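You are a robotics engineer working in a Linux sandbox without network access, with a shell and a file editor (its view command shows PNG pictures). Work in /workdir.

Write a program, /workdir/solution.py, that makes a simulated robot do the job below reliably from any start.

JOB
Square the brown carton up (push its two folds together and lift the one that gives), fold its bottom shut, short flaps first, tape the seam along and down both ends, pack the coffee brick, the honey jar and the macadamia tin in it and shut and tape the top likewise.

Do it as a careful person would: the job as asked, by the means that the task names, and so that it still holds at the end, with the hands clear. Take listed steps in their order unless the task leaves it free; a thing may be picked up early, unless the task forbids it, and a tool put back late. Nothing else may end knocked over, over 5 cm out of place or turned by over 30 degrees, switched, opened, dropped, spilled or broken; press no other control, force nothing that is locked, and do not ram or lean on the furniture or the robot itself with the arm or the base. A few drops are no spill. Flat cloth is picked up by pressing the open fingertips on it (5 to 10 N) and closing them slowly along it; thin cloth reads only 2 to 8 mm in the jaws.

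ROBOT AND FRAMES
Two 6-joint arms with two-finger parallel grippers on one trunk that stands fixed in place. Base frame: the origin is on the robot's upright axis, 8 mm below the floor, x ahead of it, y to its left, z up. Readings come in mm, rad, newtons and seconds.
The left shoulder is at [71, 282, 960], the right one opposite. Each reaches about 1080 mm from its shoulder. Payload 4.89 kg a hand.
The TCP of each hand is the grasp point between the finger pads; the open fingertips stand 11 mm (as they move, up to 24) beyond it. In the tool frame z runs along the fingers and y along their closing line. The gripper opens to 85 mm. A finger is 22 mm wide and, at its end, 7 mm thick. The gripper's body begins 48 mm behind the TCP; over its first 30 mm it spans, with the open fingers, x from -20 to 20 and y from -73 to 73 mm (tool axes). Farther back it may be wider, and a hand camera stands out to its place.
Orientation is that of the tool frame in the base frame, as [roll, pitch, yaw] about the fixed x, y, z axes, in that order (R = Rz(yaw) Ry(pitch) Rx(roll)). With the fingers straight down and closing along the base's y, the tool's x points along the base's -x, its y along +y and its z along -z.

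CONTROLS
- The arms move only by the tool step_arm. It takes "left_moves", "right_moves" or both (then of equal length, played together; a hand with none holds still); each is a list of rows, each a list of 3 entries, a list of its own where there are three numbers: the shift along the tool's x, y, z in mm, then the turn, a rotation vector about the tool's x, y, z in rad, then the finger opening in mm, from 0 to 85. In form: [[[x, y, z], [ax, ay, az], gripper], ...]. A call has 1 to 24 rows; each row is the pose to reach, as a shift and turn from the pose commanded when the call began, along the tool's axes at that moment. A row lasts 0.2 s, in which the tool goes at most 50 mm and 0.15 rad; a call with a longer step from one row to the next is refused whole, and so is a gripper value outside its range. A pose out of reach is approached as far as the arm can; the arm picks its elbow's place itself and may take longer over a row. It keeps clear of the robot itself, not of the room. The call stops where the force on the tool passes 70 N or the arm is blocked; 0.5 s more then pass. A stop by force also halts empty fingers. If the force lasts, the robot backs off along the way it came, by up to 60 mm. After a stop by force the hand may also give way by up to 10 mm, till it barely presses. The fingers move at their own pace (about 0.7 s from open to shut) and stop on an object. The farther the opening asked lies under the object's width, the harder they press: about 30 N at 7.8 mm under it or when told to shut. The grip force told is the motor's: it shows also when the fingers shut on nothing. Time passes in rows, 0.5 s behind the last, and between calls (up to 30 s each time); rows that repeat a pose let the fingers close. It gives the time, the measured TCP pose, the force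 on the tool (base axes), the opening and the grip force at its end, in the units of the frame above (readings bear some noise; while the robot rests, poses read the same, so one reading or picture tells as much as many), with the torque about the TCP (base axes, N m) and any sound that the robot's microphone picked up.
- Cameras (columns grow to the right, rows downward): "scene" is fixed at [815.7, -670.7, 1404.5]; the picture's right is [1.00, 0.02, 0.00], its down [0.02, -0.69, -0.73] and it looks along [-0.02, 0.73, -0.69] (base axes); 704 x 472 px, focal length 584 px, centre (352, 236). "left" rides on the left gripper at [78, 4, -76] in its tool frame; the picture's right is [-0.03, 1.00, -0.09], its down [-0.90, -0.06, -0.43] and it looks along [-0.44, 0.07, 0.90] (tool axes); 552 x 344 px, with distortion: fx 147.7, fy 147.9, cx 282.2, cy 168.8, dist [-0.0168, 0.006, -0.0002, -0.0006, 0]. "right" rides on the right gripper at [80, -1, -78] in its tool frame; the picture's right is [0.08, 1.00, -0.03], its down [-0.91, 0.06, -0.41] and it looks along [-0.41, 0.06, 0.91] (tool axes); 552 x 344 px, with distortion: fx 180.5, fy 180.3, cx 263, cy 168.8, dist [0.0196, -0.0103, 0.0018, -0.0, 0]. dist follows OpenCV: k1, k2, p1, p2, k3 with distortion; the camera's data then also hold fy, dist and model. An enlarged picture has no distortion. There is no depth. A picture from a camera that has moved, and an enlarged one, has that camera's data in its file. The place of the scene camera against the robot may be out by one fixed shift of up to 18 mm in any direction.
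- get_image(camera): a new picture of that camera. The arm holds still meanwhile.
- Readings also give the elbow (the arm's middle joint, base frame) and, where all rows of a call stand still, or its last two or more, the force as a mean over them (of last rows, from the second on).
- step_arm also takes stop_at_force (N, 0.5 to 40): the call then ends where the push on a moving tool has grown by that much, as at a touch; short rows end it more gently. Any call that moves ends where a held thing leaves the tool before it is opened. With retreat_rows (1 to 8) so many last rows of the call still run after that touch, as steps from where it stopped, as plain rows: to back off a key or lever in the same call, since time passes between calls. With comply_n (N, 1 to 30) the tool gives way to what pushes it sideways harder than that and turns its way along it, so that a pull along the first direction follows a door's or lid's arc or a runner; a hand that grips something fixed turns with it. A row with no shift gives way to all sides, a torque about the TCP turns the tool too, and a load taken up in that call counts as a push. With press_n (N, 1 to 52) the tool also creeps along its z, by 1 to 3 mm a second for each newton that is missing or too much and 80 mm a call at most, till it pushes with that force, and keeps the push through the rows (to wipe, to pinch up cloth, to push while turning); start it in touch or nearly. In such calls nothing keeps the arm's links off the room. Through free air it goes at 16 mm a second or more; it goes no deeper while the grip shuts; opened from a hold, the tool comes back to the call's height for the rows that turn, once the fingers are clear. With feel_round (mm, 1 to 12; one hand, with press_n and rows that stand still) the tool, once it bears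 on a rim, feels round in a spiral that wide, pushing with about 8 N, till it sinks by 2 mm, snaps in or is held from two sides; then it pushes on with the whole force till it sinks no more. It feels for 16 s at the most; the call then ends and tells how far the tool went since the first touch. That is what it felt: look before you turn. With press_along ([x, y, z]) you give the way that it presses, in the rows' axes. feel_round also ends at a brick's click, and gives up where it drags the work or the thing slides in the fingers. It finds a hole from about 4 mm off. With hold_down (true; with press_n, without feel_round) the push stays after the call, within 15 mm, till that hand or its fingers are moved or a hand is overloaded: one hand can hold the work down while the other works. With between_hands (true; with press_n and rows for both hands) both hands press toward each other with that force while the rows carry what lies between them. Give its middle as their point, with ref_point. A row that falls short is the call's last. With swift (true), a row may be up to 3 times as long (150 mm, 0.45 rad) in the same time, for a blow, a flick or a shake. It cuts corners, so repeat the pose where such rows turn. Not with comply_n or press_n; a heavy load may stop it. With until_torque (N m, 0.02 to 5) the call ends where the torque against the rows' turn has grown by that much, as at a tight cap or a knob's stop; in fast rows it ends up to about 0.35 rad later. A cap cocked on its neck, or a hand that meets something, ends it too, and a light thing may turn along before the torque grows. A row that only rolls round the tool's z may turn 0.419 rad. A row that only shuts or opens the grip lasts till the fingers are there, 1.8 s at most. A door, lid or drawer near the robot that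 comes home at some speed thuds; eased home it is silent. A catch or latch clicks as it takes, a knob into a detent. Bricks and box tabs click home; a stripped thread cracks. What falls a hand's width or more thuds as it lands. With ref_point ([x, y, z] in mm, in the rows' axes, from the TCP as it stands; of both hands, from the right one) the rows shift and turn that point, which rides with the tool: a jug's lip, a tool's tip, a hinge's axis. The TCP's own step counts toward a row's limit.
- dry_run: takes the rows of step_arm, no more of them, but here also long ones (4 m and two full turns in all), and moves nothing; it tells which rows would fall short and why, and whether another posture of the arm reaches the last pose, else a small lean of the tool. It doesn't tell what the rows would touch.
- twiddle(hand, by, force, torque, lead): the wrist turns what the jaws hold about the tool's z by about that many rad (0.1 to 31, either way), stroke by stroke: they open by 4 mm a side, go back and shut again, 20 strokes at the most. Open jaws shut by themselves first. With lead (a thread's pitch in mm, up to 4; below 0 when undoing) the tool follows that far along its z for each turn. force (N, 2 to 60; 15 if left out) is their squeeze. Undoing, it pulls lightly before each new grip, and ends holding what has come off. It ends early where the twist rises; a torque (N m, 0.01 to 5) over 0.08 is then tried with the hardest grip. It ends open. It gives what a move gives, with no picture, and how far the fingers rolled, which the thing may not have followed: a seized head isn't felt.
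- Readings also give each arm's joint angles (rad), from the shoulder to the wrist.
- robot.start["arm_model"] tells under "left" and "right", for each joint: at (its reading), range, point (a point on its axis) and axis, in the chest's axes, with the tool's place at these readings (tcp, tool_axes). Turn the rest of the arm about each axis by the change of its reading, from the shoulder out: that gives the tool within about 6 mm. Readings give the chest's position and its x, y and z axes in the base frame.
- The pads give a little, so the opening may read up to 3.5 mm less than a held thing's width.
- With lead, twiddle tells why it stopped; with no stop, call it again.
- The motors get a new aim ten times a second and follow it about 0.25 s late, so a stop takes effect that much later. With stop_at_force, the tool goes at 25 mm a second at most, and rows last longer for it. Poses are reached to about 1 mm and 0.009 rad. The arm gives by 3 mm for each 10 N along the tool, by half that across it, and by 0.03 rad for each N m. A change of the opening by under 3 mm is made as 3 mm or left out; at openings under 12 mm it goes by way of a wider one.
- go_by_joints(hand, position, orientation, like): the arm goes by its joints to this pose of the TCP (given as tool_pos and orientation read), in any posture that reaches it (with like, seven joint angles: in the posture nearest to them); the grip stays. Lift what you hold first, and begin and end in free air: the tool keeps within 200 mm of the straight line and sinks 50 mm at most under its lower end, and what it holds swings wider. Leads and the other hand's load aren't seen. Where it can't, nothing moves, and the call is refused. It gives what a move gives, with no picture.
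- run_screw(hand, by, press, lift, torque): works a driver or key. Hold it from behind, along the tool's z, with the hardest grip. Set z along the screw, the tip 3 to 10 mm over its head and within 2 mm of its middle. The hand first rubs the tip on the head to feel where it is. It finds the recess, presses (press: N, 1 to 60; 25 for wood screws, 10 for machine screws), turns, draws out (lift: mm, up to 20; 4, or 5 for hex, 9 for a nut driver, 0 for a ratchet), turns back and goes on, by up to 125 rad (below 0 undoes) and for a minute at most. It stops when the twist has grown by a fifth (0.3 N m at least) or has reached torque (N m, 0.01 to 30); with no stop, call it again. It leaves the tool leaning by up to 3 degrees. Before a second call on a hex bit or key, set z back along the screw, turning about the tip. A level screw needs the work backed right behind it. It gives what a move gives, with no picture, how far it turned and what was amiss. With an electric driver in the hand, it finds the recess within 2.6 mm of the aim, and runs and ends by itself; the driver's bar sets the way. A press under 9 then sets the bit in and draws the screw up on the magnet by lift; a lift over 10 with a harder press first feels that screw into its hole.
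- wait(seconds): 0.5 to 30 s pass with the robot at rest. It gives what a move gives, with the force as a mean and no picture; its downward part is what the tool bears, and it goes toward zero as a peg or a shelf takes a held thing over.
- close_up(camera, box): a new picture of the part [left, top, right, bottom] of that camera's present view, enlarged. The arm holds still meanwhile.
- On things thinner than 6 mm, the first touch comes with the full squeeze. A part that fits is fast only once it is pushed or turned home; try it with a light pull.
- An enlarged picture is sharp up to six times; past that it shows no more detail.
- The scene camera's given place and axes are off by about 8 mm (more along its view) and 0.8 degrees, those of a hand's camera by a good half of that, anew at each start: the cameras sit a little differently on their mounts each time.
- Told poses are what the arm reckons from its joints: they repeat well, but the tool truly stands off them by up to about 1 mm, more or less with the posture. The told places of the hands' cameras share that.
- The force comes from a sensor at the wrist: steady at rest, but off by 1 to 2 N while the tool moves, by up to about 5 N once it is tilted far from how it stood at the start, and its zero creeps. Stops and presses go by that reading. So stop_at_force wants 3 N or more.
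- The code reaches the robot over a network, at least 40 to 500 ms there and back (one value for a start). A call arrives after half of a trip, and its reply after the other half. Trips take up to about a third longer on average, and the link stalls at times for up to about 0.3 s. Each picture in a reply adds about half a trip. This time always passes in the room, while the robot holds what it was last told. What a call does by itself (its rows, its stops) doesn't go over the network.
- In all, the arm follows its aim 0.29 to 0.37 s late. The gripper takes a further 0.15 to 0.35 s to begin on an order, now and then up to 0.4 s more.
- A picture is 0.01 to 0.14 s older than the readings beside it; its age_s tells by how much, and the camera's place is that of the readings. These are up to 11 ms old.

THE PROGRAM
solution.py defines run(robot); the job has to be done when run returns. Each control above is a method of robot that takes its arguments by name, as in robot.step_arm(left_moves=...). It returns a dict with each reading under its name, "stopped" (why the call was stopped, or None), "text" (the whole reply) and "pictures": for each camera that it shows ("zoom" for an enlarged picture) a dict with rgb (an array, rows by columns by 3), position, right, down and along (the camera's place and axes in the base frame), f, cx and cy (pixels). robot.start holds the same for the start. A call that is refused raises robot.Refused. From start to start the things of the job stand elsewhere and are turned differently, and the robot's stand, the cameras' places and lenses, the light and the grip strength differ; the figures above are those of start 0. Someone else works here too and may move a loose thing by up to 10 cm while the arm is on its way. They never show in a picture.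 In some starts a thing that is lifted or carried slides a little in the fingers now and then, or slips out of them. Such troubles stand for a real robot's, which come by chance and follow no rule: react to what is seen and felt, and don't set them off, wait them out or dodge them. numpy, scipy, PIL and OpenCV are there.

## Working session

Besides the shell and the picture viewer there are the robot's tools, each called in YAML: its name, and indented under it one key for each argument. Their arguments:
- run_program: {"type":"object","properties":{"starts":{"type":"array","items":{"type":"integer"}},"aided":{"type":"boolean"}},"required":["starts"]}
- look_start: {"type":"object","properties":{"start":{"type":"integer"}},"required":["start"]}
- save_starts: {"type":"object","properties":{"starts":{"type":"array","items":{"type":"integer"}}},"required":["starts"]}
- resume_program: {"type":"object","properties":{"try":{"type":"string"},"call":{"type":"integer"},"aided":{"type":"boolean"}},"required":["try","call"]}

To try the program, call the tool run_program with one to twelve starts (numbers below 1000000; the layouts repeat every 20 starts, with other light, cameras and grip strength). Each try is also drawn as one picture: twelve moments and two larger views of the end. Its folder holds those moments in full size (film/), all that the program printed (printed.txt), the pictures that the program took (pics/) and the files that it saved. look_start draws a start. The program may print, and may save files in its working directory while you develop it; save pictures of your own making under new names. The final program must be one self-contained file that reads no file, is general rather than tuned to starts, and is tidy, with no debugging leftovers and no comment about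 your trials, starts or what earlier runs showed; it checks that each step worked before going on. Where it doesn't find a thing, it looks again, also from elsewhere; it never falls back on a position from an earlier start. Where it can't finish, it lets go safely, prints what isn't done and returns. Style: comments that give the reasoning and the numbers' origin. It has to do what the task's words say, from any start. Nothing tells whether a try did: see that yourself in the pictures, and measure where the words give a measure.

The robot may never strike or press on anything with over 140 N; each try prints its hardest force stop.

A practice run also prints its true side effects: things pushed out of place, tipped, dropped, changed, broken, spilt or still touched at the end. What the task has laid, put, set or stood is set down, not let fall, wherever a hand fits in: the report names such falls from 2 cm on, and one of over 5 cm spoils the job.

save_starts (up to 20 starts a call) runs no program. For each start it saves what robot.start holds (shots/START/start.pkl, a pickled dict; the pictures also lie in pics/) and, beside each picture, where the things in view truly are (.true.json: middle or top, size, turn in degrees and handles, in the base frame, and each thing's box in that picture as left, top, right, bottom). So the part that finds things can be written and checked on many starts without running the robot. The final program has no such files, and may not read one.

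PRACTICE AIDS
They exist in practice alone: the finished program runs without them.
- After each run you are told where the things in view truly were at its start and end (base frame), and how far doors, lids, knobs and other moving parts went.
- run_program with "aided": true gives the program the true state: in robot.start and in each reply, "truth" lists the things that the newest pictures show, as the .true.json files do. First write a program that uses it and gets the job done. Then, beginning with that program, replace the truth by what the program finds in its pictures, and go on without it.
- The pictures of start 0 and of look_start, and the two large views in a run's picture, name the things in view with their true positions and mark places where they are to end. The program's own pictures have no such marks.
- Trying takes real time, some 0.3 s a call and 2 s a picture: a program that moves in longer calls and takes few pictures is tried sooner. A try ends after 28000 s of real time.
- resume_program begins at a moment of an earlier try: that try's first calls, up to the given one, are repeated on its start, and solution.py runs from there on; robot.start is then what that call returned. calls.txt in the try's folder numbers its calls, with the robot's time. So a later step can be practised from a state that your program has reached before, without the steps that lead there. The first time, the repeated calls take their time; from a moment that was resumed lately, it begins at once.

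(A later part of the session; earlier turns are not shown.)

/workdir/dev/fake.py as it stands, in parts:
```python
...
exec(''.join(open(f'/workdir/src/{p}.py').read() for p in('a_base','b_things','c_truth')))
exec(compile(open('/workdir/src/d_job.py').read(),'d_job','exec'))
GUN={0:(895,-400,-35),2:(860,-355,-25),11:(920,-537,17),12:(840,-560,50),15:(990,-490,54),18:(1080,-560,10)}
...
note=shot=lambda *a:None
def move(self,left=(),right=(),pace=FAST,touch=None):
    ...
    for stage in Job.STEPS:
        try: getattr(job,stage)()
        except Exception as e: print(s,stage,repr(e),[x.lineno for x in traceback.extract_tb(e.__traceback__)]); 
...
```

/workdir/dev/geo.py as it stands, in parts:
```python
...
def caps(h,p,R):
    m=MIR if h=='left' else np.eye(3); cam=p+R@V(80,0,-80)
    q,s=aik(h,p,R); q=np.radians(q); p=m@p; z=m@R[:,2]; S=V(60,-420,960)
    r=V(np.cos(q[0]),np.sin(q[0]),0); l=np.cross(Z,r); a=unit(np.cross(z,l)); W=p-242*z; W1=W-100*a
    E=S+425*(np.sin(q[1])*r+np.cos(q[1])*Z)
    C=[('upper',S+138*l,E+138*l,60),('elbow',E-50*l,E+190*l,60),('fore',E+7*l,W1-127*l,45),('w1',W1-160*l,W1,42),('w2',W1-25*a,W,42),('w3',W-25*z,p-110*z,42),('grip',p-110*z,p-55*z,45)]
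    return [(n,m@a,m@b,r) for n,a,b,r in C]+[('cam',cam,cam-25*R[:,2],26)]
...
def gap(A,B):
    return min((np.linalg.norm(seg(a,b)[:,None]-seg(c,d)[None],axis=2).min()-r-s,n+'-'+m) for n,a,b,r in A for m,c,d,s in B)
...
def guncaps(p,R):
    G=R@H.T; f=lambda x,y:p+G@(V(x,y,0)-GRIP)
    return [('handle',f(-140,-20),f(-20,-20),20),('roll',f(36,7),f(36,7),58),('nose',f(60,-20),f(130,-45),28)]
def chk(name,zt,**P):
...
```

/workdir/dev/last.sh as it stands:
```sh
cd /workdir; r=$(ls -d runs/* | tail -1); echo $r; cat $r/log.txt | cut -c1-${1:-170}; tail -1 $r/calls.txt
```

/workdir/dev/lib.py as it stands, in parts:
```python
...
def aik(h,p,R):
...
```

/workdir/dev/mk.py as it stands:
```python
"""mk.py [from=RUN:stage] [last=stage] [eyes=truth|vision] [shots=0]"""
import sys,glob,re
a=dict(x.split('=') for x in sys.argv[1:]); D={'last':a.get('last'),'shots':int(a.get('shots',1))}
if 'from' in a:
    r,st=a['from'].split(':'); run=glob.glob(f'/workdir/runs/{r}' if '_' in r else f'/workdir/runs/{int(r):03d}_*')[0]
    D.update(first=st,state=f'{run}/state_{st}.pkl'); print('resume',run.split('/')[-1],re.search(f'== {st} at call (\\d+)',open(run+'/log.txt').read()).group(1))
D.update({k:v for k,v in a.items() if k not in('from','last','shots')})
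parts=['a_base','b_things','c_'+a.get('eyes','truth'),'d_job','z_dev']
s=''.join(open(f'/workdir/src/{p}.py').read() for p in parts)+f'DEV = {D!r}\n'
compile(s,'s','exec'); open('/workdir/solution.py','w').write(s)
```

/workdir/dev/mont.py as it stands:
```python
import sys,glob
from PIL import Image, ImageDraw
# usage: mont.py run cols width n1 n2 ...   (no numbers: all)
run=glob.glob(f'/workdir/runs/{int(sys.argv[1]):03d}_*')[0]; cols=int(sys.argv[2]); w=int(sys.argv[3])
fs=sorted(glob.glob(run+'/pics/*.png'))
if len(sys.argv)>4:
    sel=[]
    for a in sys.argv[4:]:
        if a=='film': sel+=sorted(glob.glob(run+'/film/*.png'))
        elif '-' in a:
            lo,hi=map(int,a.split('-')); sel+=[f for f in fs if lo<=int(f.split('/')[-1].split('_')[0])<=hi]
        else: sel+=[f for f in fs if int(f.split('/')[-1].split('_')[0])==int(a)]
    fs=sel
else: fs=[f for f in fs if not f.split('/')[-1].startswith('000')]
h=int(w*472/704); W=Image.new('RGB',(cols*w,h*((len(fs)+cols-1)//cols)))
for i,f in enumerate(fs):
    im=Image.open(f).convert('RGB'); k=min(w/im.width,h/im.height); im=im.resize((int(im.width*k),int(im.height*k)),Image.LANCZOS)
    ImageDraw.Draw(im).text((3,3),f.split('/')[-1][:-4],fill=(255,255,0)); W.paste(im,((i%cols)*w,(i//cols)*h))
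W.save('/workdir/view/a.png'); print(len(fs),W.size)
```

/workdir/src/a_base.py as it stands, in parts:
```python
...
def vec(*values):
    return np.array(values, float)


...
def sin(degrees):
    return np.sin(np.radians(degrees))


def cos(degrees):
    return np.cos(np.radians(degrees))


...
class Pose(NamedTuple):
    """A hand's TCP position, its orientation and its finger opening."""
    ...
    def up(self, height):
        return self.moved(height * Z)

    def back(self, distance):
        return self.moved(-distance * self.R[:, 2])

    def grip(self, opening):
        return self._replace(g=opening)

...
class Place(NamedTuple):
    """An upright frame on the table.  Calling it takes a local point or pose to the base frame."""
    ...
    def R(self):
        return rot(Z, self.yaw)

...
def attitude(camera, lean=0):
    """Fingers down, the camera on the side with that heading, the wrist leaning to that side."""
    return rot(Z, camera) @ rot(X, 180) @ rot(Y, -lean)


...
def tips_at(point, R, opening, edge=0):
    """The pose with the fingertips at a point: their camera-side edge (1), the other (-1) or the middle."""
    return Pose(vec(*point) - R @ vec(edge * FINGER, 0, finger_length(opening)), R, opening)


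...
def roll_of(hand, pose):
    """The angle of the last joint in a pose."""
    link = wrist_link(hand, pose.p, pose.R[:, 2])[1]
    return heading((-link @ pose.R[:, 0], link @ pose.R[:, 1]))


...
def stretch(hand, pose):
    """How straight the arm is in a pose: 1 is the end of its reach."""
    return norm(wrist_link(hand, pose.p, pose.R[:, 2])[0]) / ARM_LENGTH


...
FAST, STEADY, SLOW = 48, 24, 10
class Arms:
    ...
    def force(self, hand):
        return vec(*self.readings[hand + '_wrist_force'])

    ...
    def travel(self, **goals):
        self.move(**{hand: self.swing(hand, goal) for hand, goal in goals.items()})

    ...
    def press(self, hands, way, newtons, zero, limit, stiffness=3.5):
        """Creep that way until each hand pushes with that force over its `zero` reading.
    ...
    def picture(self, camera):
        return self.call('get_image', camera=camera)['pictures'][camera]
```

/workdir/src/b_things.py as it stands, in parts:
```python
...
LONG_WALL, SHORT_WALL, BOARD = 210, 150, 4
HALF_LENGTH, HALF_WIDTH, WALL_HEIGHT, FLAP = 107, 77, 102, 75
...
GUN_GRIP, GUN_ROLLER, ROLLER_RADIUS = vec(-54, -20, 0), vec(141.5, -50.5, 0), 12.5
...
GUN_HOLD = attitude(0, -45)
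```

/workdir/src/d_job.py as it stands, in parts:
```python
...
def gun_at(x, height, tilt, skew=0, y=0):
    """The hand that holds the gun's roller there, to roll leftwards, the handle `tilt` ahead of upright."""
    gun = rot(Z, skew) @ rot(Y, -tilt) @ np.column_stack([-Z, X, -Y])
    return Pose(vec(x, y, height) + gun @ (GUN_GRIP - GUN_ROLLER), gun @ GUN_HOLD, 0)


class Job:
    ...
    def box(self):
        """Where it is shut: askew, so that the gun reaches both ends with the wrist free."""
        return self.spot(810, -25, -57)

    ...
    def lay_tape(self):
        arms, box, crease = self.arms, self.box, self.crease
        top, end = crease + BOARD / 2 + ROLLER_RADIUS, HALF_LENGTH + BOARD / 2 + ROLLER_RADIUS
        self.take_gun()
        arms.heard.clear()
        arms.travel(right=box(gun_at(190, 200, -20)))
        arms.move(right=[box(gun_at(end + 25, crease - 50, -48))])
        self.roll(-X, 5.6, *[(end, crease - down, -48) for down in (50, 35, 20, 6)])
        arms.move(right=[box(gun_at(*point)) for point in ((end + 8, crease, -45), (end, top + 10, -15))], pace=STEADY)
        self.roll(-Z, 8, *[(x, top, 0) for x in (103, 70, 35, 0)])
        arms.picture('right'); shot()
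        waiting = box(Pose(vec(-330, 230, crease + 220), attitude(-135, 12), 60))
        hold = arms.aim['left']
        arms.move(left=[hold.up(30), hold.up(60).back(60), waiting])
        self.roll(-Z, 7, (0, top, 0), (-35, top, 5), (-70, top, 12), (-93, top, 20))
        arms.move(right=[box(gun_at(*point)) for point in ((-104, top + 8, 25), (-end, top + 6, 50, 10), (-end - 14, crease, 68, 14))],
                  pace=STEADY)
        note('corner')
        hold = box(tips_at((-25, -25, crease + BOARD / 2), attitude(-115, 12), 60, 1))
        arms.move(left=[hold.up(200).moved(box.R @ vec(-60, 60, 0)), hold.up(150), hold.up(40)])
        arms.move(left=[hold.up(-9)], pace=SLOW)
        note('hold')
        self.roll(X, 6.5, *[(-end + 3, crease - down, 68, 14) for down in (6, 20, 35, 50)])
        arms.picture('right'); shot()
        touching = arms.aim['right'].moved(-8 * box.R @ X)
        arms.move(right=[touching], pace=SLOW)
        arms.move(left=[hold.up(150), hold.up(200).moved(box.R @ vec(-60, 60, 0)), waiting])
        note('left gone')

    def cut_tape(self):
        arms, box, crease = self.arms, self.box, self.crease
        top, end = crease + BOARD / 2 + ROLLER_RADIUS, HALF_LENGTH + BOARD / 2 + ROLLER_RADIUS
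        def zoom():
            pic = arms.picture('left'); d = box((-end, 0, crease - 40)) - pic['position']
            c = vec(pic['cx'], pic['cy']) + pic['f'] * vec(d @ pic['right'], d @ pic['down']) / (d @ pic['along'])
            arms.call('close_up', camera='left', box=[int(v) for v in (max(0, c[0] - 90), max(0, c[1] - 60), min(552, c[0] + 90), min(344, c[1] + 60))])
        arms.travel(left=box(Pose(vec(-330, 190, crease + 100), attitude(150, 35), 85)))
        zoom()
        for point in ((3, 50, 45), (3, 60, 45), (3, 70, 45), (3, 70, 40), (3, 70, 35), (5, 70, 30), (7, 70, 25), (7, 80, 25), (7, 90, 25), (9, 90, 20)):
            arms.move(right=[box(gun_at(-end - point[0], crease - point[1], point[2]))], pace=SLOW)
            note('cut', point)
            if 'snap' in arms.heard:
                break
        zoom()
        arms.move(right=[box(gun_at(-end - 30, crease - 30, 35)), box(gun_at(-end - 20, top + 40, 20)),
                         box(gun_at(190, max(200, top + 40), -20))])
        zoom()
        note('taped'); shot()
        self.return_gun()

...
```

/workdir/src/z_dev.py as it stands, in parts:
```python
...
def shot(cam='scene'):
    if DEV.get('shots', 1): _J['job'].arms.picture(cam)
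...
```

View /workdir/view/a.png

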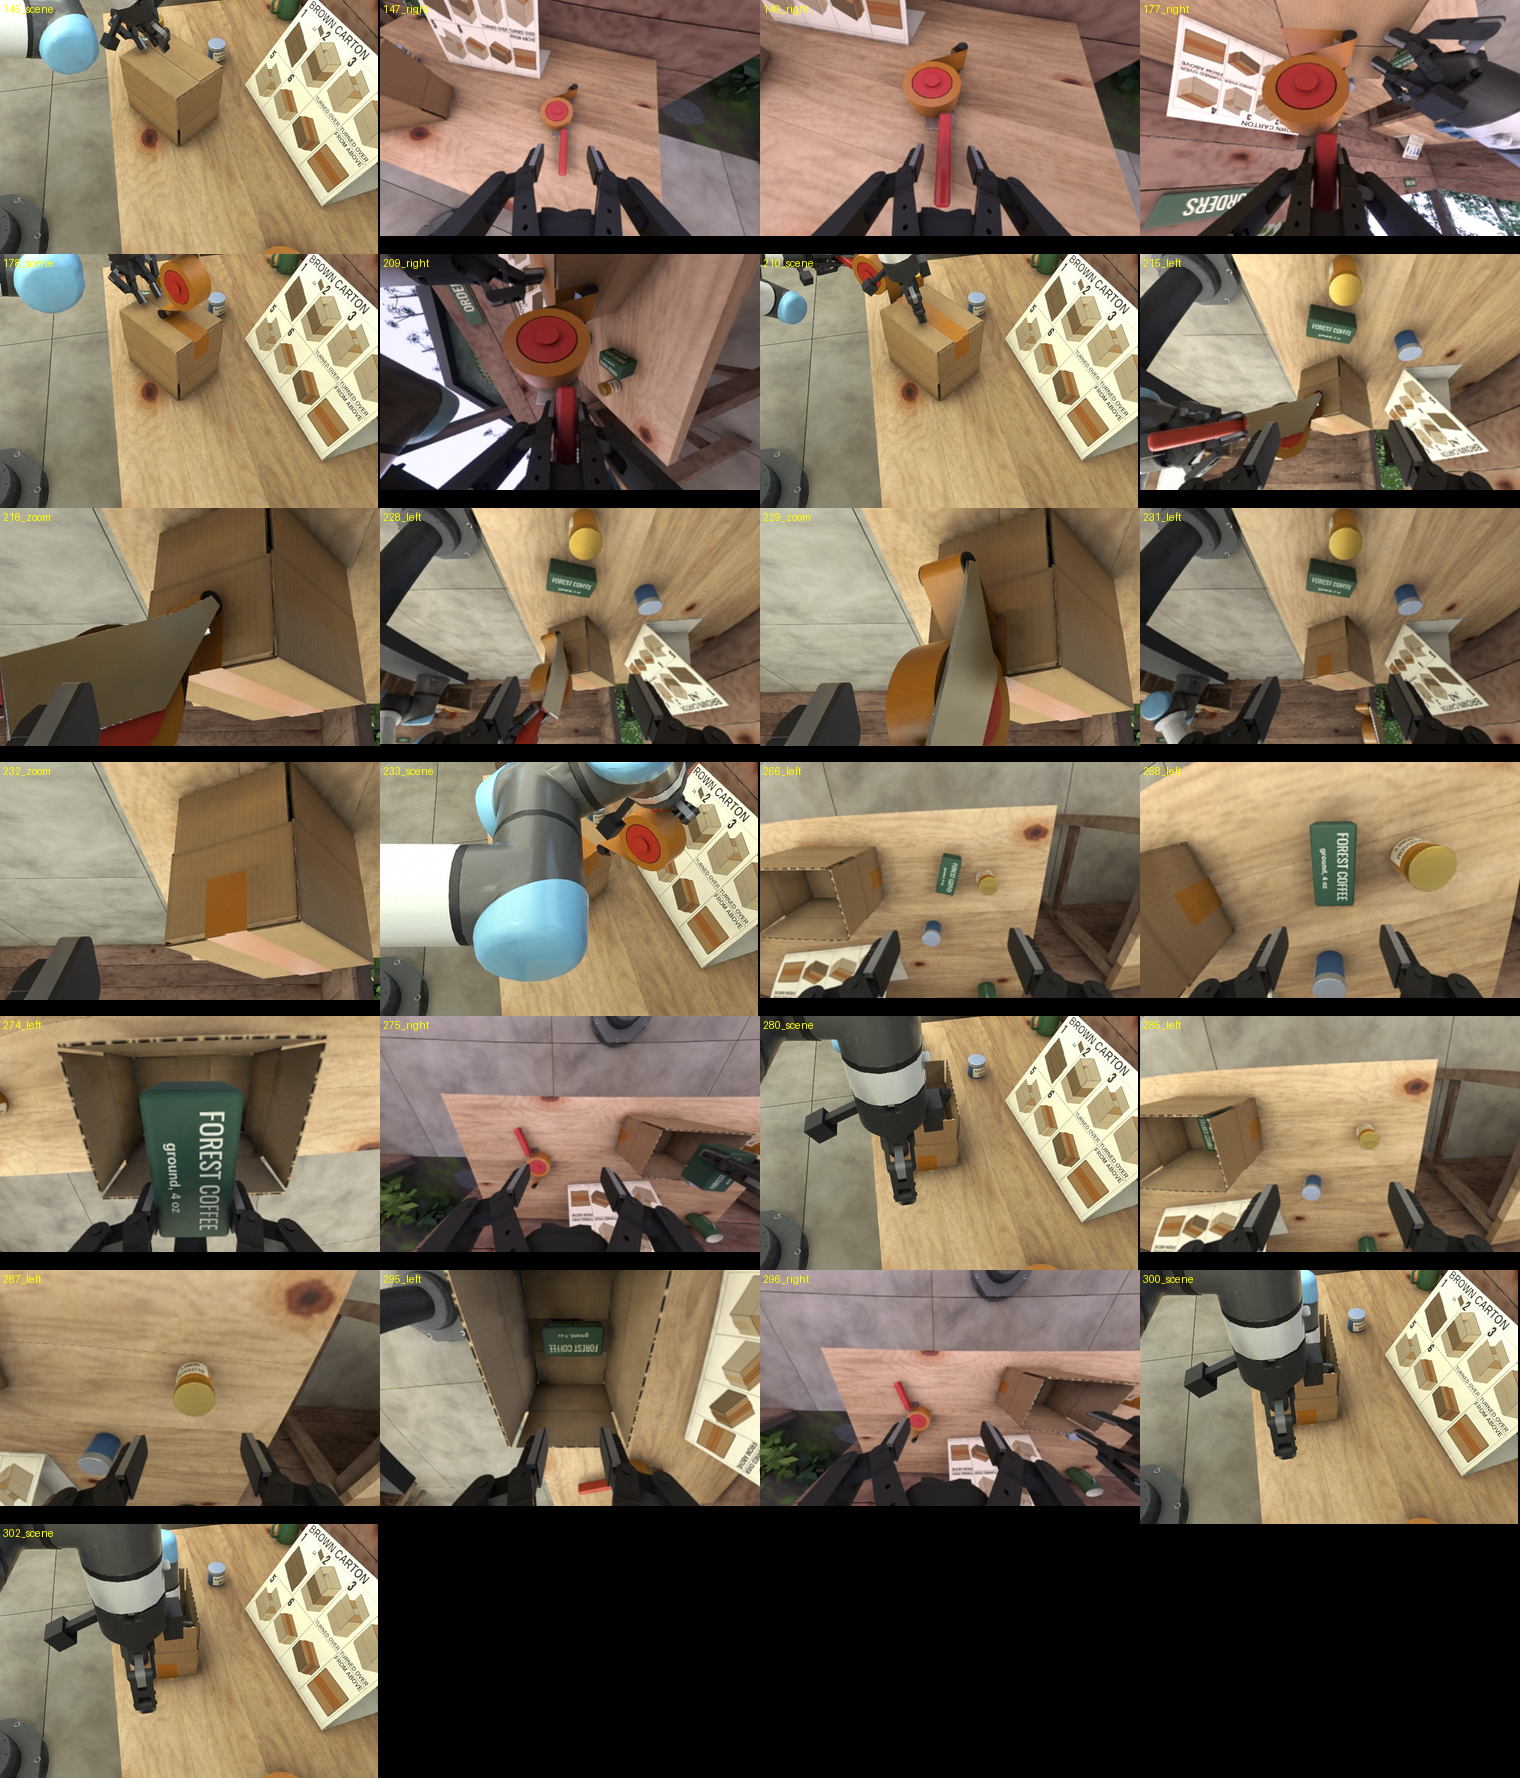

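```bash
cd /workdir && python3 - <<'E'
s=open('src/d_job.py').read()
a=s.index("        zoom()\n        for point in ((3, 50"); b=s.index("        note('taped')")
s=s[:a]+'''        for point in ((3, 50, 45), (2, 50, 40), (2, 50, 36), (4, 50, 32), (6, 50, 28), (8,50,24), (14, 50, 24), (22, 50, 24), (35, 50, 24), (50, 50, 24), (50, 30, 24), (50, 0, 24), (50, -30, 24), (50, -60, 24), (50, -100, 24), (50, -150, 24)):
            arms.move(right=[box(gun_at(-end - point[0], crease - point[1], point[2]))], pace=SLOW)
            note('cut', point)
            if point in ((2,50,36),(8,50,24),(35,50,24),(50,-30,24)): zoom()
            if 'snap' in arms.heard:
                break
        zoom()
        return
'''+s[b:]
s=s.replace("vec(-330, 190, crease + 100), attitude(150, 35)","vec(-170, 230, crease + 30), attitude(115, 35)")
open('src/d_job.py','w').write(s)
E
python3 dev/fake.py 11 | head -3;python3 dev/mk.py from=46:cut_tape last=cut_tape
```

```text
11 fold_flaps2 AttributeError("'Job' object has no attribute 'fold_flaps2'") [36]
11 lay_tape2 AttributeError("'Job' object has no attribute 'lay_tape2'") [36]
11 cut_tape2 AttributeError("'Job' object has no attribute 'cut_tape2'") [36]
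resume 046_start11 174
```

```bash
cd /workdir && sed -i 's/getattr(job,stage)()/getattr(job,stage.rstrip("2"))()/' dev/fake.py && sed -i 's/vec(-170, 230, crease + 30), attitude(115, 35)/vec(-220, 170, crease + 10), attitude(130, 35)/' src/d_job.py && python3 dev/fake.py 11 | grep -v "^roll\|^table\|^own";python3 dev/mk.py from=46:cut_tape last=cut_tape
```

```text
11 t 603; 
stretch 0.985 put_aside:147l | 0.985 fold_flaps:354r | 0.985 take:121l | 0.985 fetch_carton:165l | 0.982 fold_flaps:355r
gap 12.9 fold_flaps:362 grip-grip | 23.1 cut_tape:476 elbow-w3 | 37.3 lay_tape:458 fore-roll | 37.9 fold_flaps:364 grip-grip | 40.4 fold_flaps:360 grip-grip
resume 046_start11 174
```

resume_program:
  try: "046_start11"
  call: 174
  aided: true

```text
start 11: the program ran to its end; ended at 337 s after 3 calls; force stops 2, the hardest at 109 N; side effects: none; picture: runs/047_start11/film.png
truly, at the start (base frame, mm): brown carton middle [839.0, -120.0, 734.0], turned -87.0 degrees; coffee brick middle [837.0, 145.0, 757.0], turned 69.0 degrees; brown carton inside top [794.0, -122.0, 811.0], turned -87.0 degrees; honey jar middle [736.0, 98.0, 765.0], turned -69.0 degrees; macadamia tin middle [984.0, 182.0, 761.0], turned 29.0 degrees; brown carton back bottom flap middle [758.0, -274.0, 743.0], turned to 0.0 degrees (shut 90.0, open 0.0); brown carton right bottom flap middle [764.0, -304.0, 737.0], turned to -0.0 degrees (shut 90.0, open 0.0); brown carton back wall middle [847.0, -270.0, 743.0], turned to 178.0 degrees (shut 90.0, open 0.0); brown carton front bottom flap middle [750.0, -125.0, 734.0], turned to 0.0 degrees (shut 90.0, open 0.0); brown carton right wall middle [848.0, -300.0, 737.0], turned to 2.0 degrees (shut 90.0, open 0.0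); brown carton left bottom flap middle [753.0, -94.0, 740.0], turned to 0.0 degrees (shut 90.0, open 0.0); brown carton left wall middle [837.0, -90.0, 740.0], turned to 2.0 degrees (shut 90.0, open 0.0); brown carton right top flap middle [933.0, -295.0, 737.0], turned to -0.0 degrees (shut 90.0, open 0.0); brown carton back top flap middle [936.0, -265.0, 743.0], turned to 0.0 degrees (shut 90.0, open 0.0)
truly, at the end (base frame, mm): brown carton middle [748.0, -67.0, 859.0], turned -56.0 degrees; coffee brick middle [791.0, 239.0, 757.0], turned -13.0 degrees; brown carton inside top [812.0, -23.0, 903.0], turned -56.0 degrees; honey jar middle [811.0, 340.0, 765.0], turned -67.0 degrees; macadamia tin middle [984.0, 182.0, 761.0], turned 29.0 degrees; brown carton back bottom flap middle [850.0, 3.0, 933.0], turned to 51.6 degrees (shut 90.0, open 0.0); brown carton left bottom flap middle [773.0, 34.0, 907.0], turned to 87.1 degrees (shut 90.0, open 0.0); brown carton front bottom flap middle [773.0, -50.0, 933.0], turned to 51.6 degrees (shut 90.0, open 0.0); brown carton right bottom flap middle [850.0, -80.0, 907.0], turned to 87.1 degrees (shut 90.0, open 0.0); brown carton back wall middle [875.0, 20.0, 859.0], turned to 90.1 degrees (shut 90.0, open 0.0); brown carton left wall middle [751.0, 65.0, 859.0], turned to 89.9 degrees (shut 90.0, open 0.0); brown carton right wall middle [872.0, -111.0, 859.0], turned to 89.9 degrees (shut 90.0, open 0.0); brown carton left top flap middle [751.0, 65.0, 774.0], turned to 0.0 degrees (shut 90.0, open 0.0); brown carton back top flap middle [875.0, 20.0, 770.0], turned to 0.6 degrees (shut 90.0, open 0.0); brown carton front top flap middle [749.0, -66.0, 770.0], turned to 1.3 degrees (shut 90.0, open 0.0); brown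 carton right top flap middle [872.0, -112.0, 774.0], turned to -0.4 degrees (shut 90.0, open 0.0)
truly, parts that move: brown carton back bottom flap turns from 90 (shut) to 0 (open) degrees: 0 at the start, 0 to 90.3 on the way, 51.6 at the end; brown carton right bottom flap turns from 90 (shut) to 0 (open) degrees: -0 at the start, -0 to 90 on the way, 87.1 at the end; brown carton back wall turns from 90 (shut) to 0 (open) degrees: 178 at the start, 88.5 to 178 on the way, 90.1 at the end; brown carton front bottom flap turns from 90 (shut) to 0 (open) degrees: 0 at the start, 0 to 90.3 on the way, 51.6 at the end; brown carton right wall turns from 90 (shut) to 0 (open) degrees: 2 at the start, 2 to 91.5 on the way, 89.9 at the end; brown carton left bottom flap turns from 90 (shut) to 0 (open) degrees: 0 at the start, 0 to 90 on the way, 87.1 at the end; brown carton left wall turns from 90 (shut) to 0 (open) degrees: 2 at the start, 2 to 91.5 on the way, 89.9 at the end; brown carton right top flap turns from 90 (shut) to 0 (open) degrees: -0 at the start, -0.4 to -0 on the way, -0.4 at the end
```

```bash
cd /workdir && sh dev/last.sh 150 | sed 's/th9.*box/box/'; python3 dev/mont.py 47 3 420 $(ls runs/047*/pics | grep zoom.png | cut -d_ -f1)
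```

```text
runs/047_start11
== cut_tape at call 175 t=333.6
['left hand out of reach, approached as far as the arm can: row 10 (row 10: the arm would meet the other arm; short by 14.0 mm and 0.105 rad)']
FAIL Trouble('a pose is out of reach') ['cut_tape:810', 'travel:255', 'move:240']
177 fail | box[  0   2 126] 1/90 L-9,9,3 R9,-8,-3
177 336.9 s get_image
2 (1260, 281)
```

View /workdir/view/a.png

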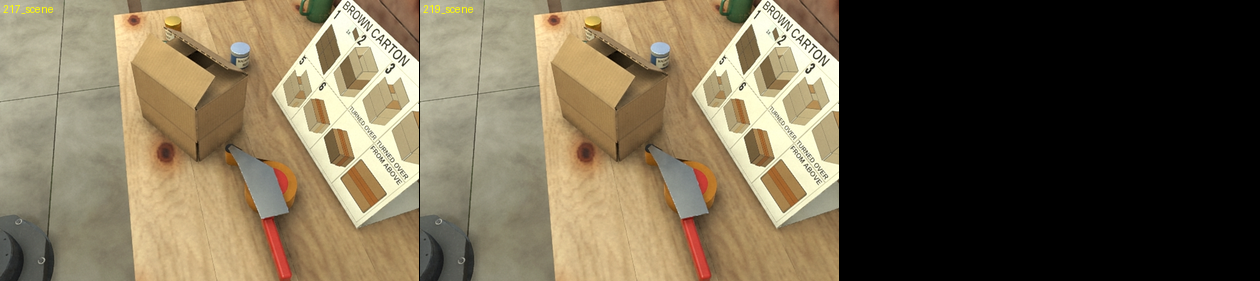

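```bash
cd /workdir && python3 - <<'E'
def rd(r): return [(l.split()[0],float(l.split()[1]),' '.join(l.split()[3:])) for l in open(f'runs/{r}/calls.txt') if l[0].isdigit()]
a=rd('046_start11'); b=rd('047_start11')
for i in range(1,174):
    da=a[i][1]-a[i-1][1]; db=b[i][1]-b[i-1][1]
    if abs(da-db)>0.45 or a[i][2]!=b[i][2]: print(a[i],round(da,1),b[i],round(db,1))
E
head -3 runs/047_start11/calls.txt; ls runs/047_start11/film
```

```text
('121', 259.9, 'step_arm') 1.4 ('121', 260.3, 'step_arm') 2.4
('143', 294.0, 'step_arm') 2.4 ('143', 293.4, 'step_arm') 1.4
('152', 310.0, 'step_arm') 3.0 ('152', 308.8, 'step_arm') 2.4
('154', 314.1, 'step_arm') 3.1 ('154', 310.9, 'step_arm') 1.0
('155', 317.6, 'step_arm') 3.5 ('155', 313.0, 'step_arm') 2.1
('165', 330.4, 'step_arm') 1.8 ('165', 324.8, 'step_arm') 1.2
('167', 333.3, 'step_arm') 1.9 ('167', 326.9, 'step_arm') 1.0
('169', 336.2, 'step_arm') 1.9 ('169', 329.0, 'step_arm') 1.1
('174', 342.4, 'step_arm') 3.3 ('174', 333.6, 'step_arm') 1.4
1 2.0 s step_arm
2 2.1 s get_image
3 2.4 s get_image
00_232s.png
01_245s.png
02_260s.png
03_260s.png
04_275s.png
05_292s.png
06_309s.png
07_326s.png
08_334s.png
09_334s.png
10_337s.png
11_337s.png
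```

```bash
cd /workdir && grep "^  \[" runs/046_start11/log.txt | cut -c1-70; python3 - <<'E'
s=open('src/d_job.py').read()
s=s.replace("        arms.travel(left=box(Pose(vec(-220, 170, crease + 10), attitude(130, 35), 85)))\n","")
s=s.replace("pic = arms.picture('left'); d = box((-end, 0, crease - 40))","pic = arms.picture('right'); d = box((-end, 0, crease - 40))").replace("'close_up', camera='left'","'close_up', camera='right'")
s=s.replace("c[0] - 90","c[0] - 66").replace("c[0] + 90","c[0] + 66").replace("c[1] - 60","c[1] - 44").replace("c[1] + 60","c[1] + 44")
s=s.replace("        hold = arms.aim['left']\n","        hold = arms.aim['left'].grip(46)\n")
s=s.replace("        arms.move(left=[hold.up(150), hold.up(200)","        hold = hold.grip(70)\n        arms.move(left=[hold.up(150), hold.up(200)")
open('src/d_job.py','w').write(s)
E
python3 dev/mk.py from=45:lay_tape last=cut_tape
```

```text
  [173] stopped in row 3 (left hand): the held thing left the tool; th
  [190]  ['heard: snap']
  [211] stopped in row 3 (left hand): the held thing left the tool; th
  [247] stopped in row 5 (left hand): the held thing left the tool; th
resume 045_start11 110
```

resume_program:
  try: "045_start11"
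  call: 110
  aided: true

```text
start 11: the program ran to its end; ended at 368 s after 90 calls; force stops 0; side effects: farm gun is still touched; picture: runs/048_start11/film.png
truly, at the start (base frame, mm): brown carton middle [839.0, -120.0, 734.0], turned -87.0 degrees; coffee brick middle [837.0, 145.0, 757.0], turned 69.0 degrees; brown carton inside top [794.0, -122.0, 811.0], turned -87.0 degrees; honey jar middle [736.0, 98.0, 765.0], turned -69.0 degrees; macadamia tin middle [984.0, 182.0, 761.0], turned 29.0 degrees; brown carton back bottom flap middle [758.0, -274.0, 743.0], turned to 0.0 degrees (shut 90.0, open 0.0); brown carton right bottom flap middle [764.0, -304.0, 737.0], turned to -0.0 degrees (shut 90.0, open 0.0); brown carton back wall middle [847.0, -270.0, 743.0], turned to 178.0 degrees (shut 90.0, open 0.0); brown carton front bottom flap middle [750.0, -125.0, 734.0], turned to 0.0 degrees (shut 90.0, open 0.0); brown carton right wall middle [848.0, -300.0, 737.0], turned to 2.0 degrees (shut 90.0, open 0.0); brown carton left bottom flap middle [753.0, -94.0, 740.0], turned to 0.0 degrees (shut 90.0, open 0.0); brown carton left wall middle [837.0, -90.0, 740.0], turned to 2.0 degrees (shut 90.0, open 0.0); brown carton right top flap middle [933.0, -295.0, 737.0], turned to -0.0 degrees (shut 90.0, open 0.0); brown carton back top flap middle [936.0, -265.0, 743.0], turned to 0.0 degrees (shut 90.0, open 0.0)
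truly, at the end (base frame, mm): brown carton middle [750.0, -70.0, 859.0], turned -56.0 degrees; coffee brick middle [791.0, 239.0, 757.0], turned -13.0 degrees; brown carton inside top [814.0, -27.0, 903.0], turned -56.0 degrees; honey jar middle [811.0, 340.0, 765.0], turned -67.0 degrees; macadamia tin middle [984.0, 182.0, 761.0], turned 29.0 degrees; red tape gun middle [709.0, 134.0, 1088.0], turned -54.0 degrees; brown carton left bottom flap middle [776.0, 32.0, 905.0], turned to 90.0 degrees (shut 90.0, open 0.0); brown carton left wall middle [754.0, 63.0, 859.0], turned to 91.5 degrees (shut 90.0, open 0.0); brown carton back bottom flap middle [844.0, -2.0, 909.0], turned to 90.2 degrees (shut 90.0, open 0.0); brown carton front bottom flap middle [782.0, -49.0, 909.0], turned to 90.3 degrees (shut 90.0, open 0.0); brown carton back wall middle [876.0, 19.0, 859.0], turned to 88.5 degrees (shut 90.0, open 0.0); brown carton right bottom flap middle [850.0, -83.0, 905.0], turned to 90.0 degrees (shut 90.0, open 0.0); brown carton left top flap middle [754.0, 63.0, 774.0], turned to 0.0 degrees (shut 90.0, open 0.0); brown carton right wall middle [872.0, -114.0, 859.0], turned to 91.5 degrees (shut 90.0, open 0.0); brown carton back top flap middle [875.0, 18.0, 770.0], turned to 0.8 degrees (shut 90.0, open 0.0); brown carton front top flap middle [751.0, -69.0, 770.0], turned to 1.1 degrees (shut 90.0, open 0.0)
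truly, parts that move: brown carton back bottom flap turns from 90 (shut) to 0 (open) degrees: 0 at the start, 0 to 90.3 on the way, 90.2 at the end; brown carton right bottom flap turns from 90 (shut) to 0 (open) degrees: -0 at the start, -0 to 90 on the way, 90 at the end; brown carton back wall turns from 90 (shut) to 0 (open) degrees: 178 at the start, 88.5 to 178 on the way, 88.5 at the end; brown carton front bottom flap turns from 90 (shut) to 0 (open) degrees: 0 at the start, 0 to 90.3 on the way, 90.3 at the end; brown carton right wall turns from 90 (shut) to 0 (open) degrees: 2 at the start, 2 to 91.5 on the way, 91.5 at the end; brown carton left bottom flap turns from 90 (shut) to 0 (open) degrees: 0 at the start, 0 to 90 on the way, 90 at the end; brown carton left wall turns from 90 (shut) to 0 (open) degrees: 2 at the start, 2 to 91.5 on the way, 91.5 at the end; brown carton right top flap turns from 90 (shut) to 0 (open) degrees: -0 at the start, -0 to -0 on the way, -0 at the end
```

```bash
cd /workdir && sh dev/last.sh 150 | grep -v rips | sed 's/th9.*box/box/'; python3 dev/mont.py 48 3 420 $(ls runs/048*/pics | grep zoom.png | cut -d_ -f1)
```

```text
runs/048_start11
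== lay_tape at call 111 t=233.6
113 NOT IN TRUTH red tape gun | box[  1   2 126] 1/90 L0,1,19 R-1,-2,0
117 gun 21.9 | box[  1   2 126] 1/90 L-0,1,18 R-0,-1,2
158 corner | box[  1   2 126] 1/90 L0,1,0 R0,-4,-4
160 hold | box[  1   2 126] 1/90 L-1,0,11 R-1,-3,-4
177 left gone | box[  2   2 126] 1/90 L0,1,-0 R-1,-3,-3
== cut_tape at call 177 t=346.9
178 cut 3 50 45 | box[  2   2 126] 1/90 L0,1,-0 R-1,-4,-4
179 cut 2 50 40 | box[  2   2 126] 1/90 L1,1,-0 R-1,-3,-4
180 cut 2 50 36 | box[  2   2 126] 1/90 L0,0,-0 R-1,-3,-4
183 cut 4 50 32 | box[  2   2 126] 1/90 L1,1,-0 R-1,-3,-4
184 cut 6 50 28 | box[  2   2 126] 1/90 L1,1,-0 R-1,-2,-4
185 cut 8 50 24 | box[  2   2 126] 1/90 L0,1,-0 R-0,-2,-4
188 cut 14 50 24 | box[  2   2 126] 1/90 L1,1,-0 R1,-2,-3
189 cut 22 50 24 | box[  2   2 126] 1/90 L1,1,-0 R-0,-2,-4
190 cut 35 50 24 | box[  2   2 126] 1/90 L1,0,-0 R-1,-3,-4
193 cut 50 50 24 | box[  2   2 126] 1/90 L1,1,-0 R-0,-2,-4
194 cut 50 30 24 | box[  2   2 126] 1/90 L0,0,0 R-1,-3,-4
195 cut 50 0 24 | box[  2   2 126] 1/90 L0,1,0 R-0,-2,-4
  [196]  ['heard: snap']
196 cut 50 -30 24 | box[  2   2 126] 1/90 L0,1,0 R-1,-3,-5
== turn_over at call 200 t=367.2
200 368.1 s close_up
5 (1260, 562)
```

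View /workdir/view/a.png

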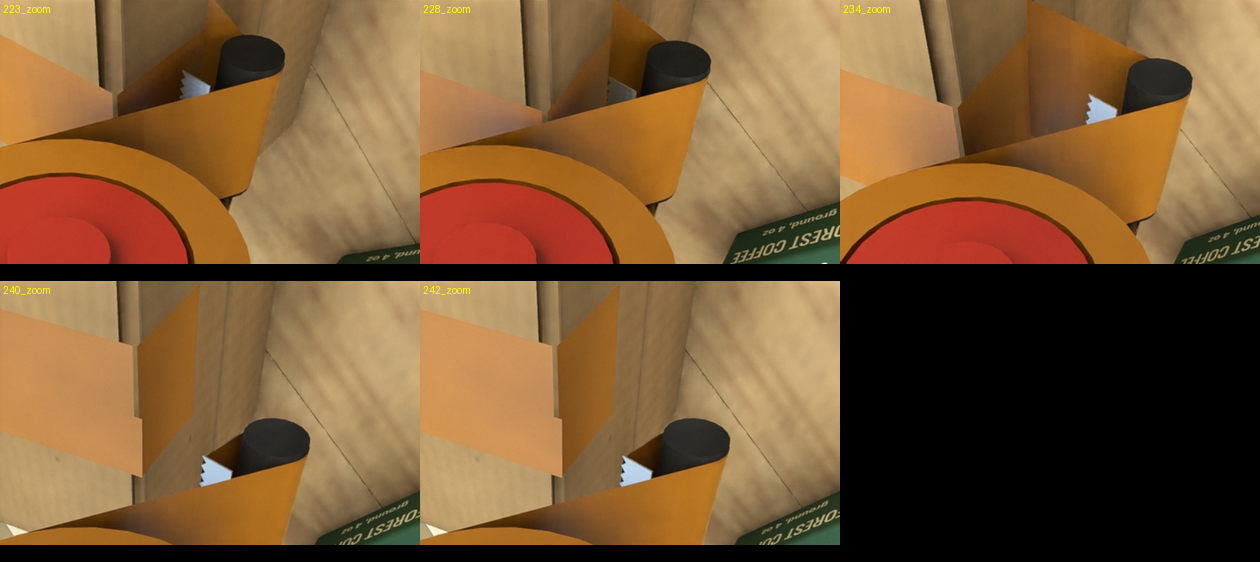

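```bash
cd /workdir && cat > dev/t3.py <<'E'
import sys; sys.path.insert(0,'/workdir/dev')
import geo,lib,itertools
exec(''.join(open(f'/workdir/src/{p}.py').read() for p in('a_base','b_things','c_truth','d_job')))
def gc(q):
    G=q.R@GUN_HOLD.T; f=lambda x,y:q.p+G@(vec(x,y,0)-GUN_GRIP)
    return [('handle',f(-140,-20),f(-20,-20),20),('nose',f(60,-20),f(130,-45),28)]+[('roll',f(36+30*cos(a),7+30*sin(a)),f(36+30*cos(a+90),7+30*sin(a+90)),32) for a in(0,90,180,270)]
for bx,by,yaw in((810,-25,-57),):
  for psi,skew,sk2 in((68,14,14),(58,14,14),(58,14,6)):
    box=Place(vec(bx,by,740),yaw); RC={}
    for mid in(127,53):
        cr=mid+51; top=cr+14.5; end=121.5
        P=[(-40,top,0,0),(-95,top,15,sk2),(-end-5,top,40,sk2),(-end-14,cr,psi,skew),(-end,cr-50,psi,skew),(-end,cr-50,45,skew),(-end,cr-50,30,skew)]
        RC[mid]=[]
        for p in P:
            q=box(gun_at(*p)); C=geo.caps('right',q.p,q.R); RC[mid].append(C[2:]+gc(q))
    r=[]
    for x,y,cam,lean in itertools.product((-70,-30,20),(55,),(70,90,110,130,150),(25,40,55,70)):
        g=[];s=[]
        hs={mid:box(tips_at((x,y,mid+53),attitude(cam,lean),30,1)) for mid in RC}
        s=max(stretch('left',h) for h in hs.values())
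        if s>.99: continue
        for mid,h in hs.items():
            C=geo.caps('left',h.p,h.R); g+=[geo.gap(C,c)+(i,mid) for i,c in enumerate(RC[mid])]
        r.append((round(min(g)[0]),min(g)[1:],x,y,cam,lean,round(s,2),round(roll_of('left',h)),round(lib.aik('left',h.p,h.R)[0][4]),[round(v[0]) for v in g[:7]]))
    print(bx,by,yaw,psi,skew,sk2); [print('  ',v) for v in sorted(r,reverse=True)[:5]]
E
python3 dev/t3.py
```

```text
810 -25 -57 68 14 14
   (13, ('grip-roll', 6, 53), -70, 55, 150, 70, 0.79, 86, 20, [60, 24, 19, 25, 32, 16, 13])
   (12, ('grip-roll', 6, 53), -30, 55, 150, 70, 0.82, 79, 20, [34, 16, 27, 17, 51, 26, 12])
   (10, ('upper-w3', 3, 127), -70, 55, 130, 55, 0.91, 116, 38, [54, 27, 33, 10, 49, 22, 19])
   (7, ('grip-roll', 6, 53), -30, 55, 150, 55, 0.84, 79, 35, [27, 11, 29, 25, 55, 25, 7])
   (6, ('grip-roll', 6, 53), -70, 55, 130, 40, 0.91, 106, 51, [41, 13, 26, 14, 51, 21, 6])
810 -25 -57 58 14 14
   (13, ('grip-roll', 6, 53), -70, 55, 150, 70, 0.79, 86, 20, [60, 24, 19, 19, 24, 16, 13])
   (5, ('grip-roll', 6, 53), -70, 55, 150, 55, 0.81, 83, 35, [51, 15, 16, 26, 23, 11, 5])
   (-2, ('elbow-w3', 3, 127), -30, 55, 150, 55, 0.84, 79, 35, [27, 11, 29, -2, 42, 25, 7])
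   (-3, ('elbow-w3', 3, 127), -30, 55, 150, 40, 0.87, 77, 51, [15, -2, 8, -3, 48, 25, 2])
   (-5, ('grip-roll', 6, 53), -70, 55, 150, 40, 0.83, 80, 50, [39, 4, 11, 27, 23, 7, -5])
810 -25 -57 58 14 6
   (13, ('grip-roll', 6, 53), -70, 55, 150, 70, 0.79, 86, 20, [60, 25, 18, 19, 24, 16, 13])
   (5, ('grip-roll', 6, 53), -70, 55, 150, 55, 0.81, 83, 35, [51, 16, 14, 26, 23, 11, 5])
   (-4, ('elbow-w3', 2, 53), -30, 55, 150, 55, 0.84, 79, 35, [27, 11, 9, -2, 42, 25, 7])
   (-5, ('grip-roll', 6, 53), -70, 55, 150, 40, 0.83, 80, 50, [39, 4, 0, 27, 23, 7, -5])
   (-8, ('w2-handle', 2, 53), -30, 55, 150, 40, 0.87, 77, 51, [15, 3, -8, -3, 48, 25, 2])
```

```bash
cd /workdir && sed -i 's/((68,14,14),(58,14,14),(58,14,6))/((68,14,14),(74,14,14))/; s/P=\[(-40.*/P=[(-end-6,cr-6,psi,skew),(-end,cr-50,psi,skew),(-end,cr-50,55,skew),(-end,cr-50,42,skew),(-end,cr-50,30,skew)]/; s/itertools.product(.*/itertools.product((-80,-55,-30,0),(60,),(100,115,130,145),(35,45,55,65)):/; s/g\[:7\]/g/' dev/t3.py && python3 dev/t3.py
```

```text
810 -25 -57 68 14 14
   (23, ('upper-w3', 0, 127), -80, 60, 130, 55, 0.91, 117, 38, [23, 52, 25, 30, 24, 47, 52, 40, 30, 24])
   (22, ('grip-roll', 4, 53), -80, 60, 145, 65, 0.82, 99, 25, [35, 39, 29, 23, 22, 35, 39, 29, 23, 22])
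   (21, ('grip-roll', 4, 53), -30, 60, 145, 65, 0.86, 92, 25, [25, 55, 27, 32, 21, 47, 62, 47, 32, 21])
   (19, ('upper-w3', 0, 127), -80, 60, 130, 65, 0.92, 128, 30, [19, 45, 21, 36, 32, 44, 55, 44, 36, 32])
   (18, ('grip-roll', 4, 53), -55, 60, 145, 65, 0.84, 95, 25, [38, 48, 36, 25, 18, 39, 48, 36, 25, 18])
810 -25 -57 74 14 14
   (24, ('grip-roll', 4, 53), -80, 60, 130, 55, 0.91, 117, 38, [31, 59, 25, 30, 24, 48, 59, 40, 30, 24])
   (22, ('grip-roll', 4, 53), -80, 60, 145, 65, 0.82, 99, 25, [36, 44, 29, 23, 22, 36, 44, 29, 23, 22])
   (21, ('grip-roll', 4, 53), -30, 60, 145, 65, 0.86, 92, 25, [34, 66, 27, 32, 21, 48, 68, 47, 32, 21])
   (21, ('elbow-w3', 2, 127), -80, 60, 130, 65, 0.92, 128, 30, [24, 54, 21, 36, 32, 49, 60, 44, 36, 32])
   (18, ('grip-roll', 4, 53), -55, 60, 145, 65, 0.84, 95, 25, [40, 55, 36, 25, 18, 40, 55, 36, 25, 18])
```

```bash
cd /workdir && python3 - <<'E'
s=open('dev/geo.py').read()
s=s.replace("('roll',f(36,7),f(36,7),58),('nose',f(60,-20),f(130,-45),28)]","('nose',f(60,-20),f(130,-45),28)]+[('roll',f(36+a,7+b),f(36-b,7+a),32) for a,b in((30,0),(0,30),(-30,0),(0,-30))]")
open('dev/geo.py','w').write(s)
s=open('src/d_job.py').read()
a=s.index("        arms.picture('right'); shot()\n        touching"); b=s.index("        note('taped')")
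s=s[:a]+'''        arms.picture('right'); shot()
        arms.move(right=[box(gun_at(-end - 3, crease - 50, 68, 14))], pace=SLOW)
        arms.move(left=[hold.grip(70).up(130)], pace=STEADY)

    def cut_tape(self):
        arms, box, crease = self.arms, self.box, self.crease
        top, end = crease + BOARD / 2 + ROLLER_RADIUS, HALF_LENGTH + BOARD / 2 + ROLLER_RADIUS
        hold = box(tips_at((-70, 55, crease + BOARD / 2), attitude(130, 55), 30, 1))
        arms.travel(left=hold.up(70).back(30))
        arms.move(left=[hold.up(8)], pace=STEADY)
        arms.press(['left'], -Z, 18, {'left': arms.force('left')}, 25)
        note('hold2')
        for point in ((3, 50, 45), (3, 50, 32), (0, 50, 32), (-3, 50, 32), (-6, 50, 32), (-9, 50, 32), (-9, 50, 28), (-9, 50, 24), (-12, 50, 24)):
            arms.move(right=[box(gun_at(-end - point[0], crease - point[1], point[2], 14))] * 2, pace=SLOW)
            note('cut', point)
            if 'snap' in arms.heard:
                break
        arms.picture('right'); arms.picture('left'); shot()
        arms.move(right=[box(gun_at(-end - 20, crease - 45, 32, 14))], pace=SLOW)
        arms.move(left=[hold.grip(40).up(30), hold.grip(40).up(60).back(70), box(Pose(vec(-330, 230, crease + 220), attitude(170, 20), 60))], pace=STEADY)
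        arms.move(right=[box(gun_at(-end - 20, top + 40, 20)), box(gun_at(190, max(200, top + 40), -20))])
'''+s[b:]
open('src/d_job.py','w').write(s)
E
python3 dev/fake.py 11 | grep -v "^roll\|^table"; grep -n "hold2" src/d_job.py
```

```text
11 t 640; 
stretch 0.985 put_aside:147l | 0.985 fold_flaps:354r | 0.985 take:121l | 0.985 fetch_carton:165l | 0.982 fold_flaps:355r
owncam 17.4 lay_tape:453r | 17.4 lay_tape:457r | 17.4 lay_tape:458r | 19.1 roll:428r | 19.1 roll:432r
gap 12.9 fold_flaps:362 grip-grip | 17.4 cut_tape:479 grip-roll | 18.4 cut_tape:474 grip-roll | 19.9 cut_tape:474 elbow-w3 | 20.2 cut_tape:480 grip-roll
472:        note('hold2')
```

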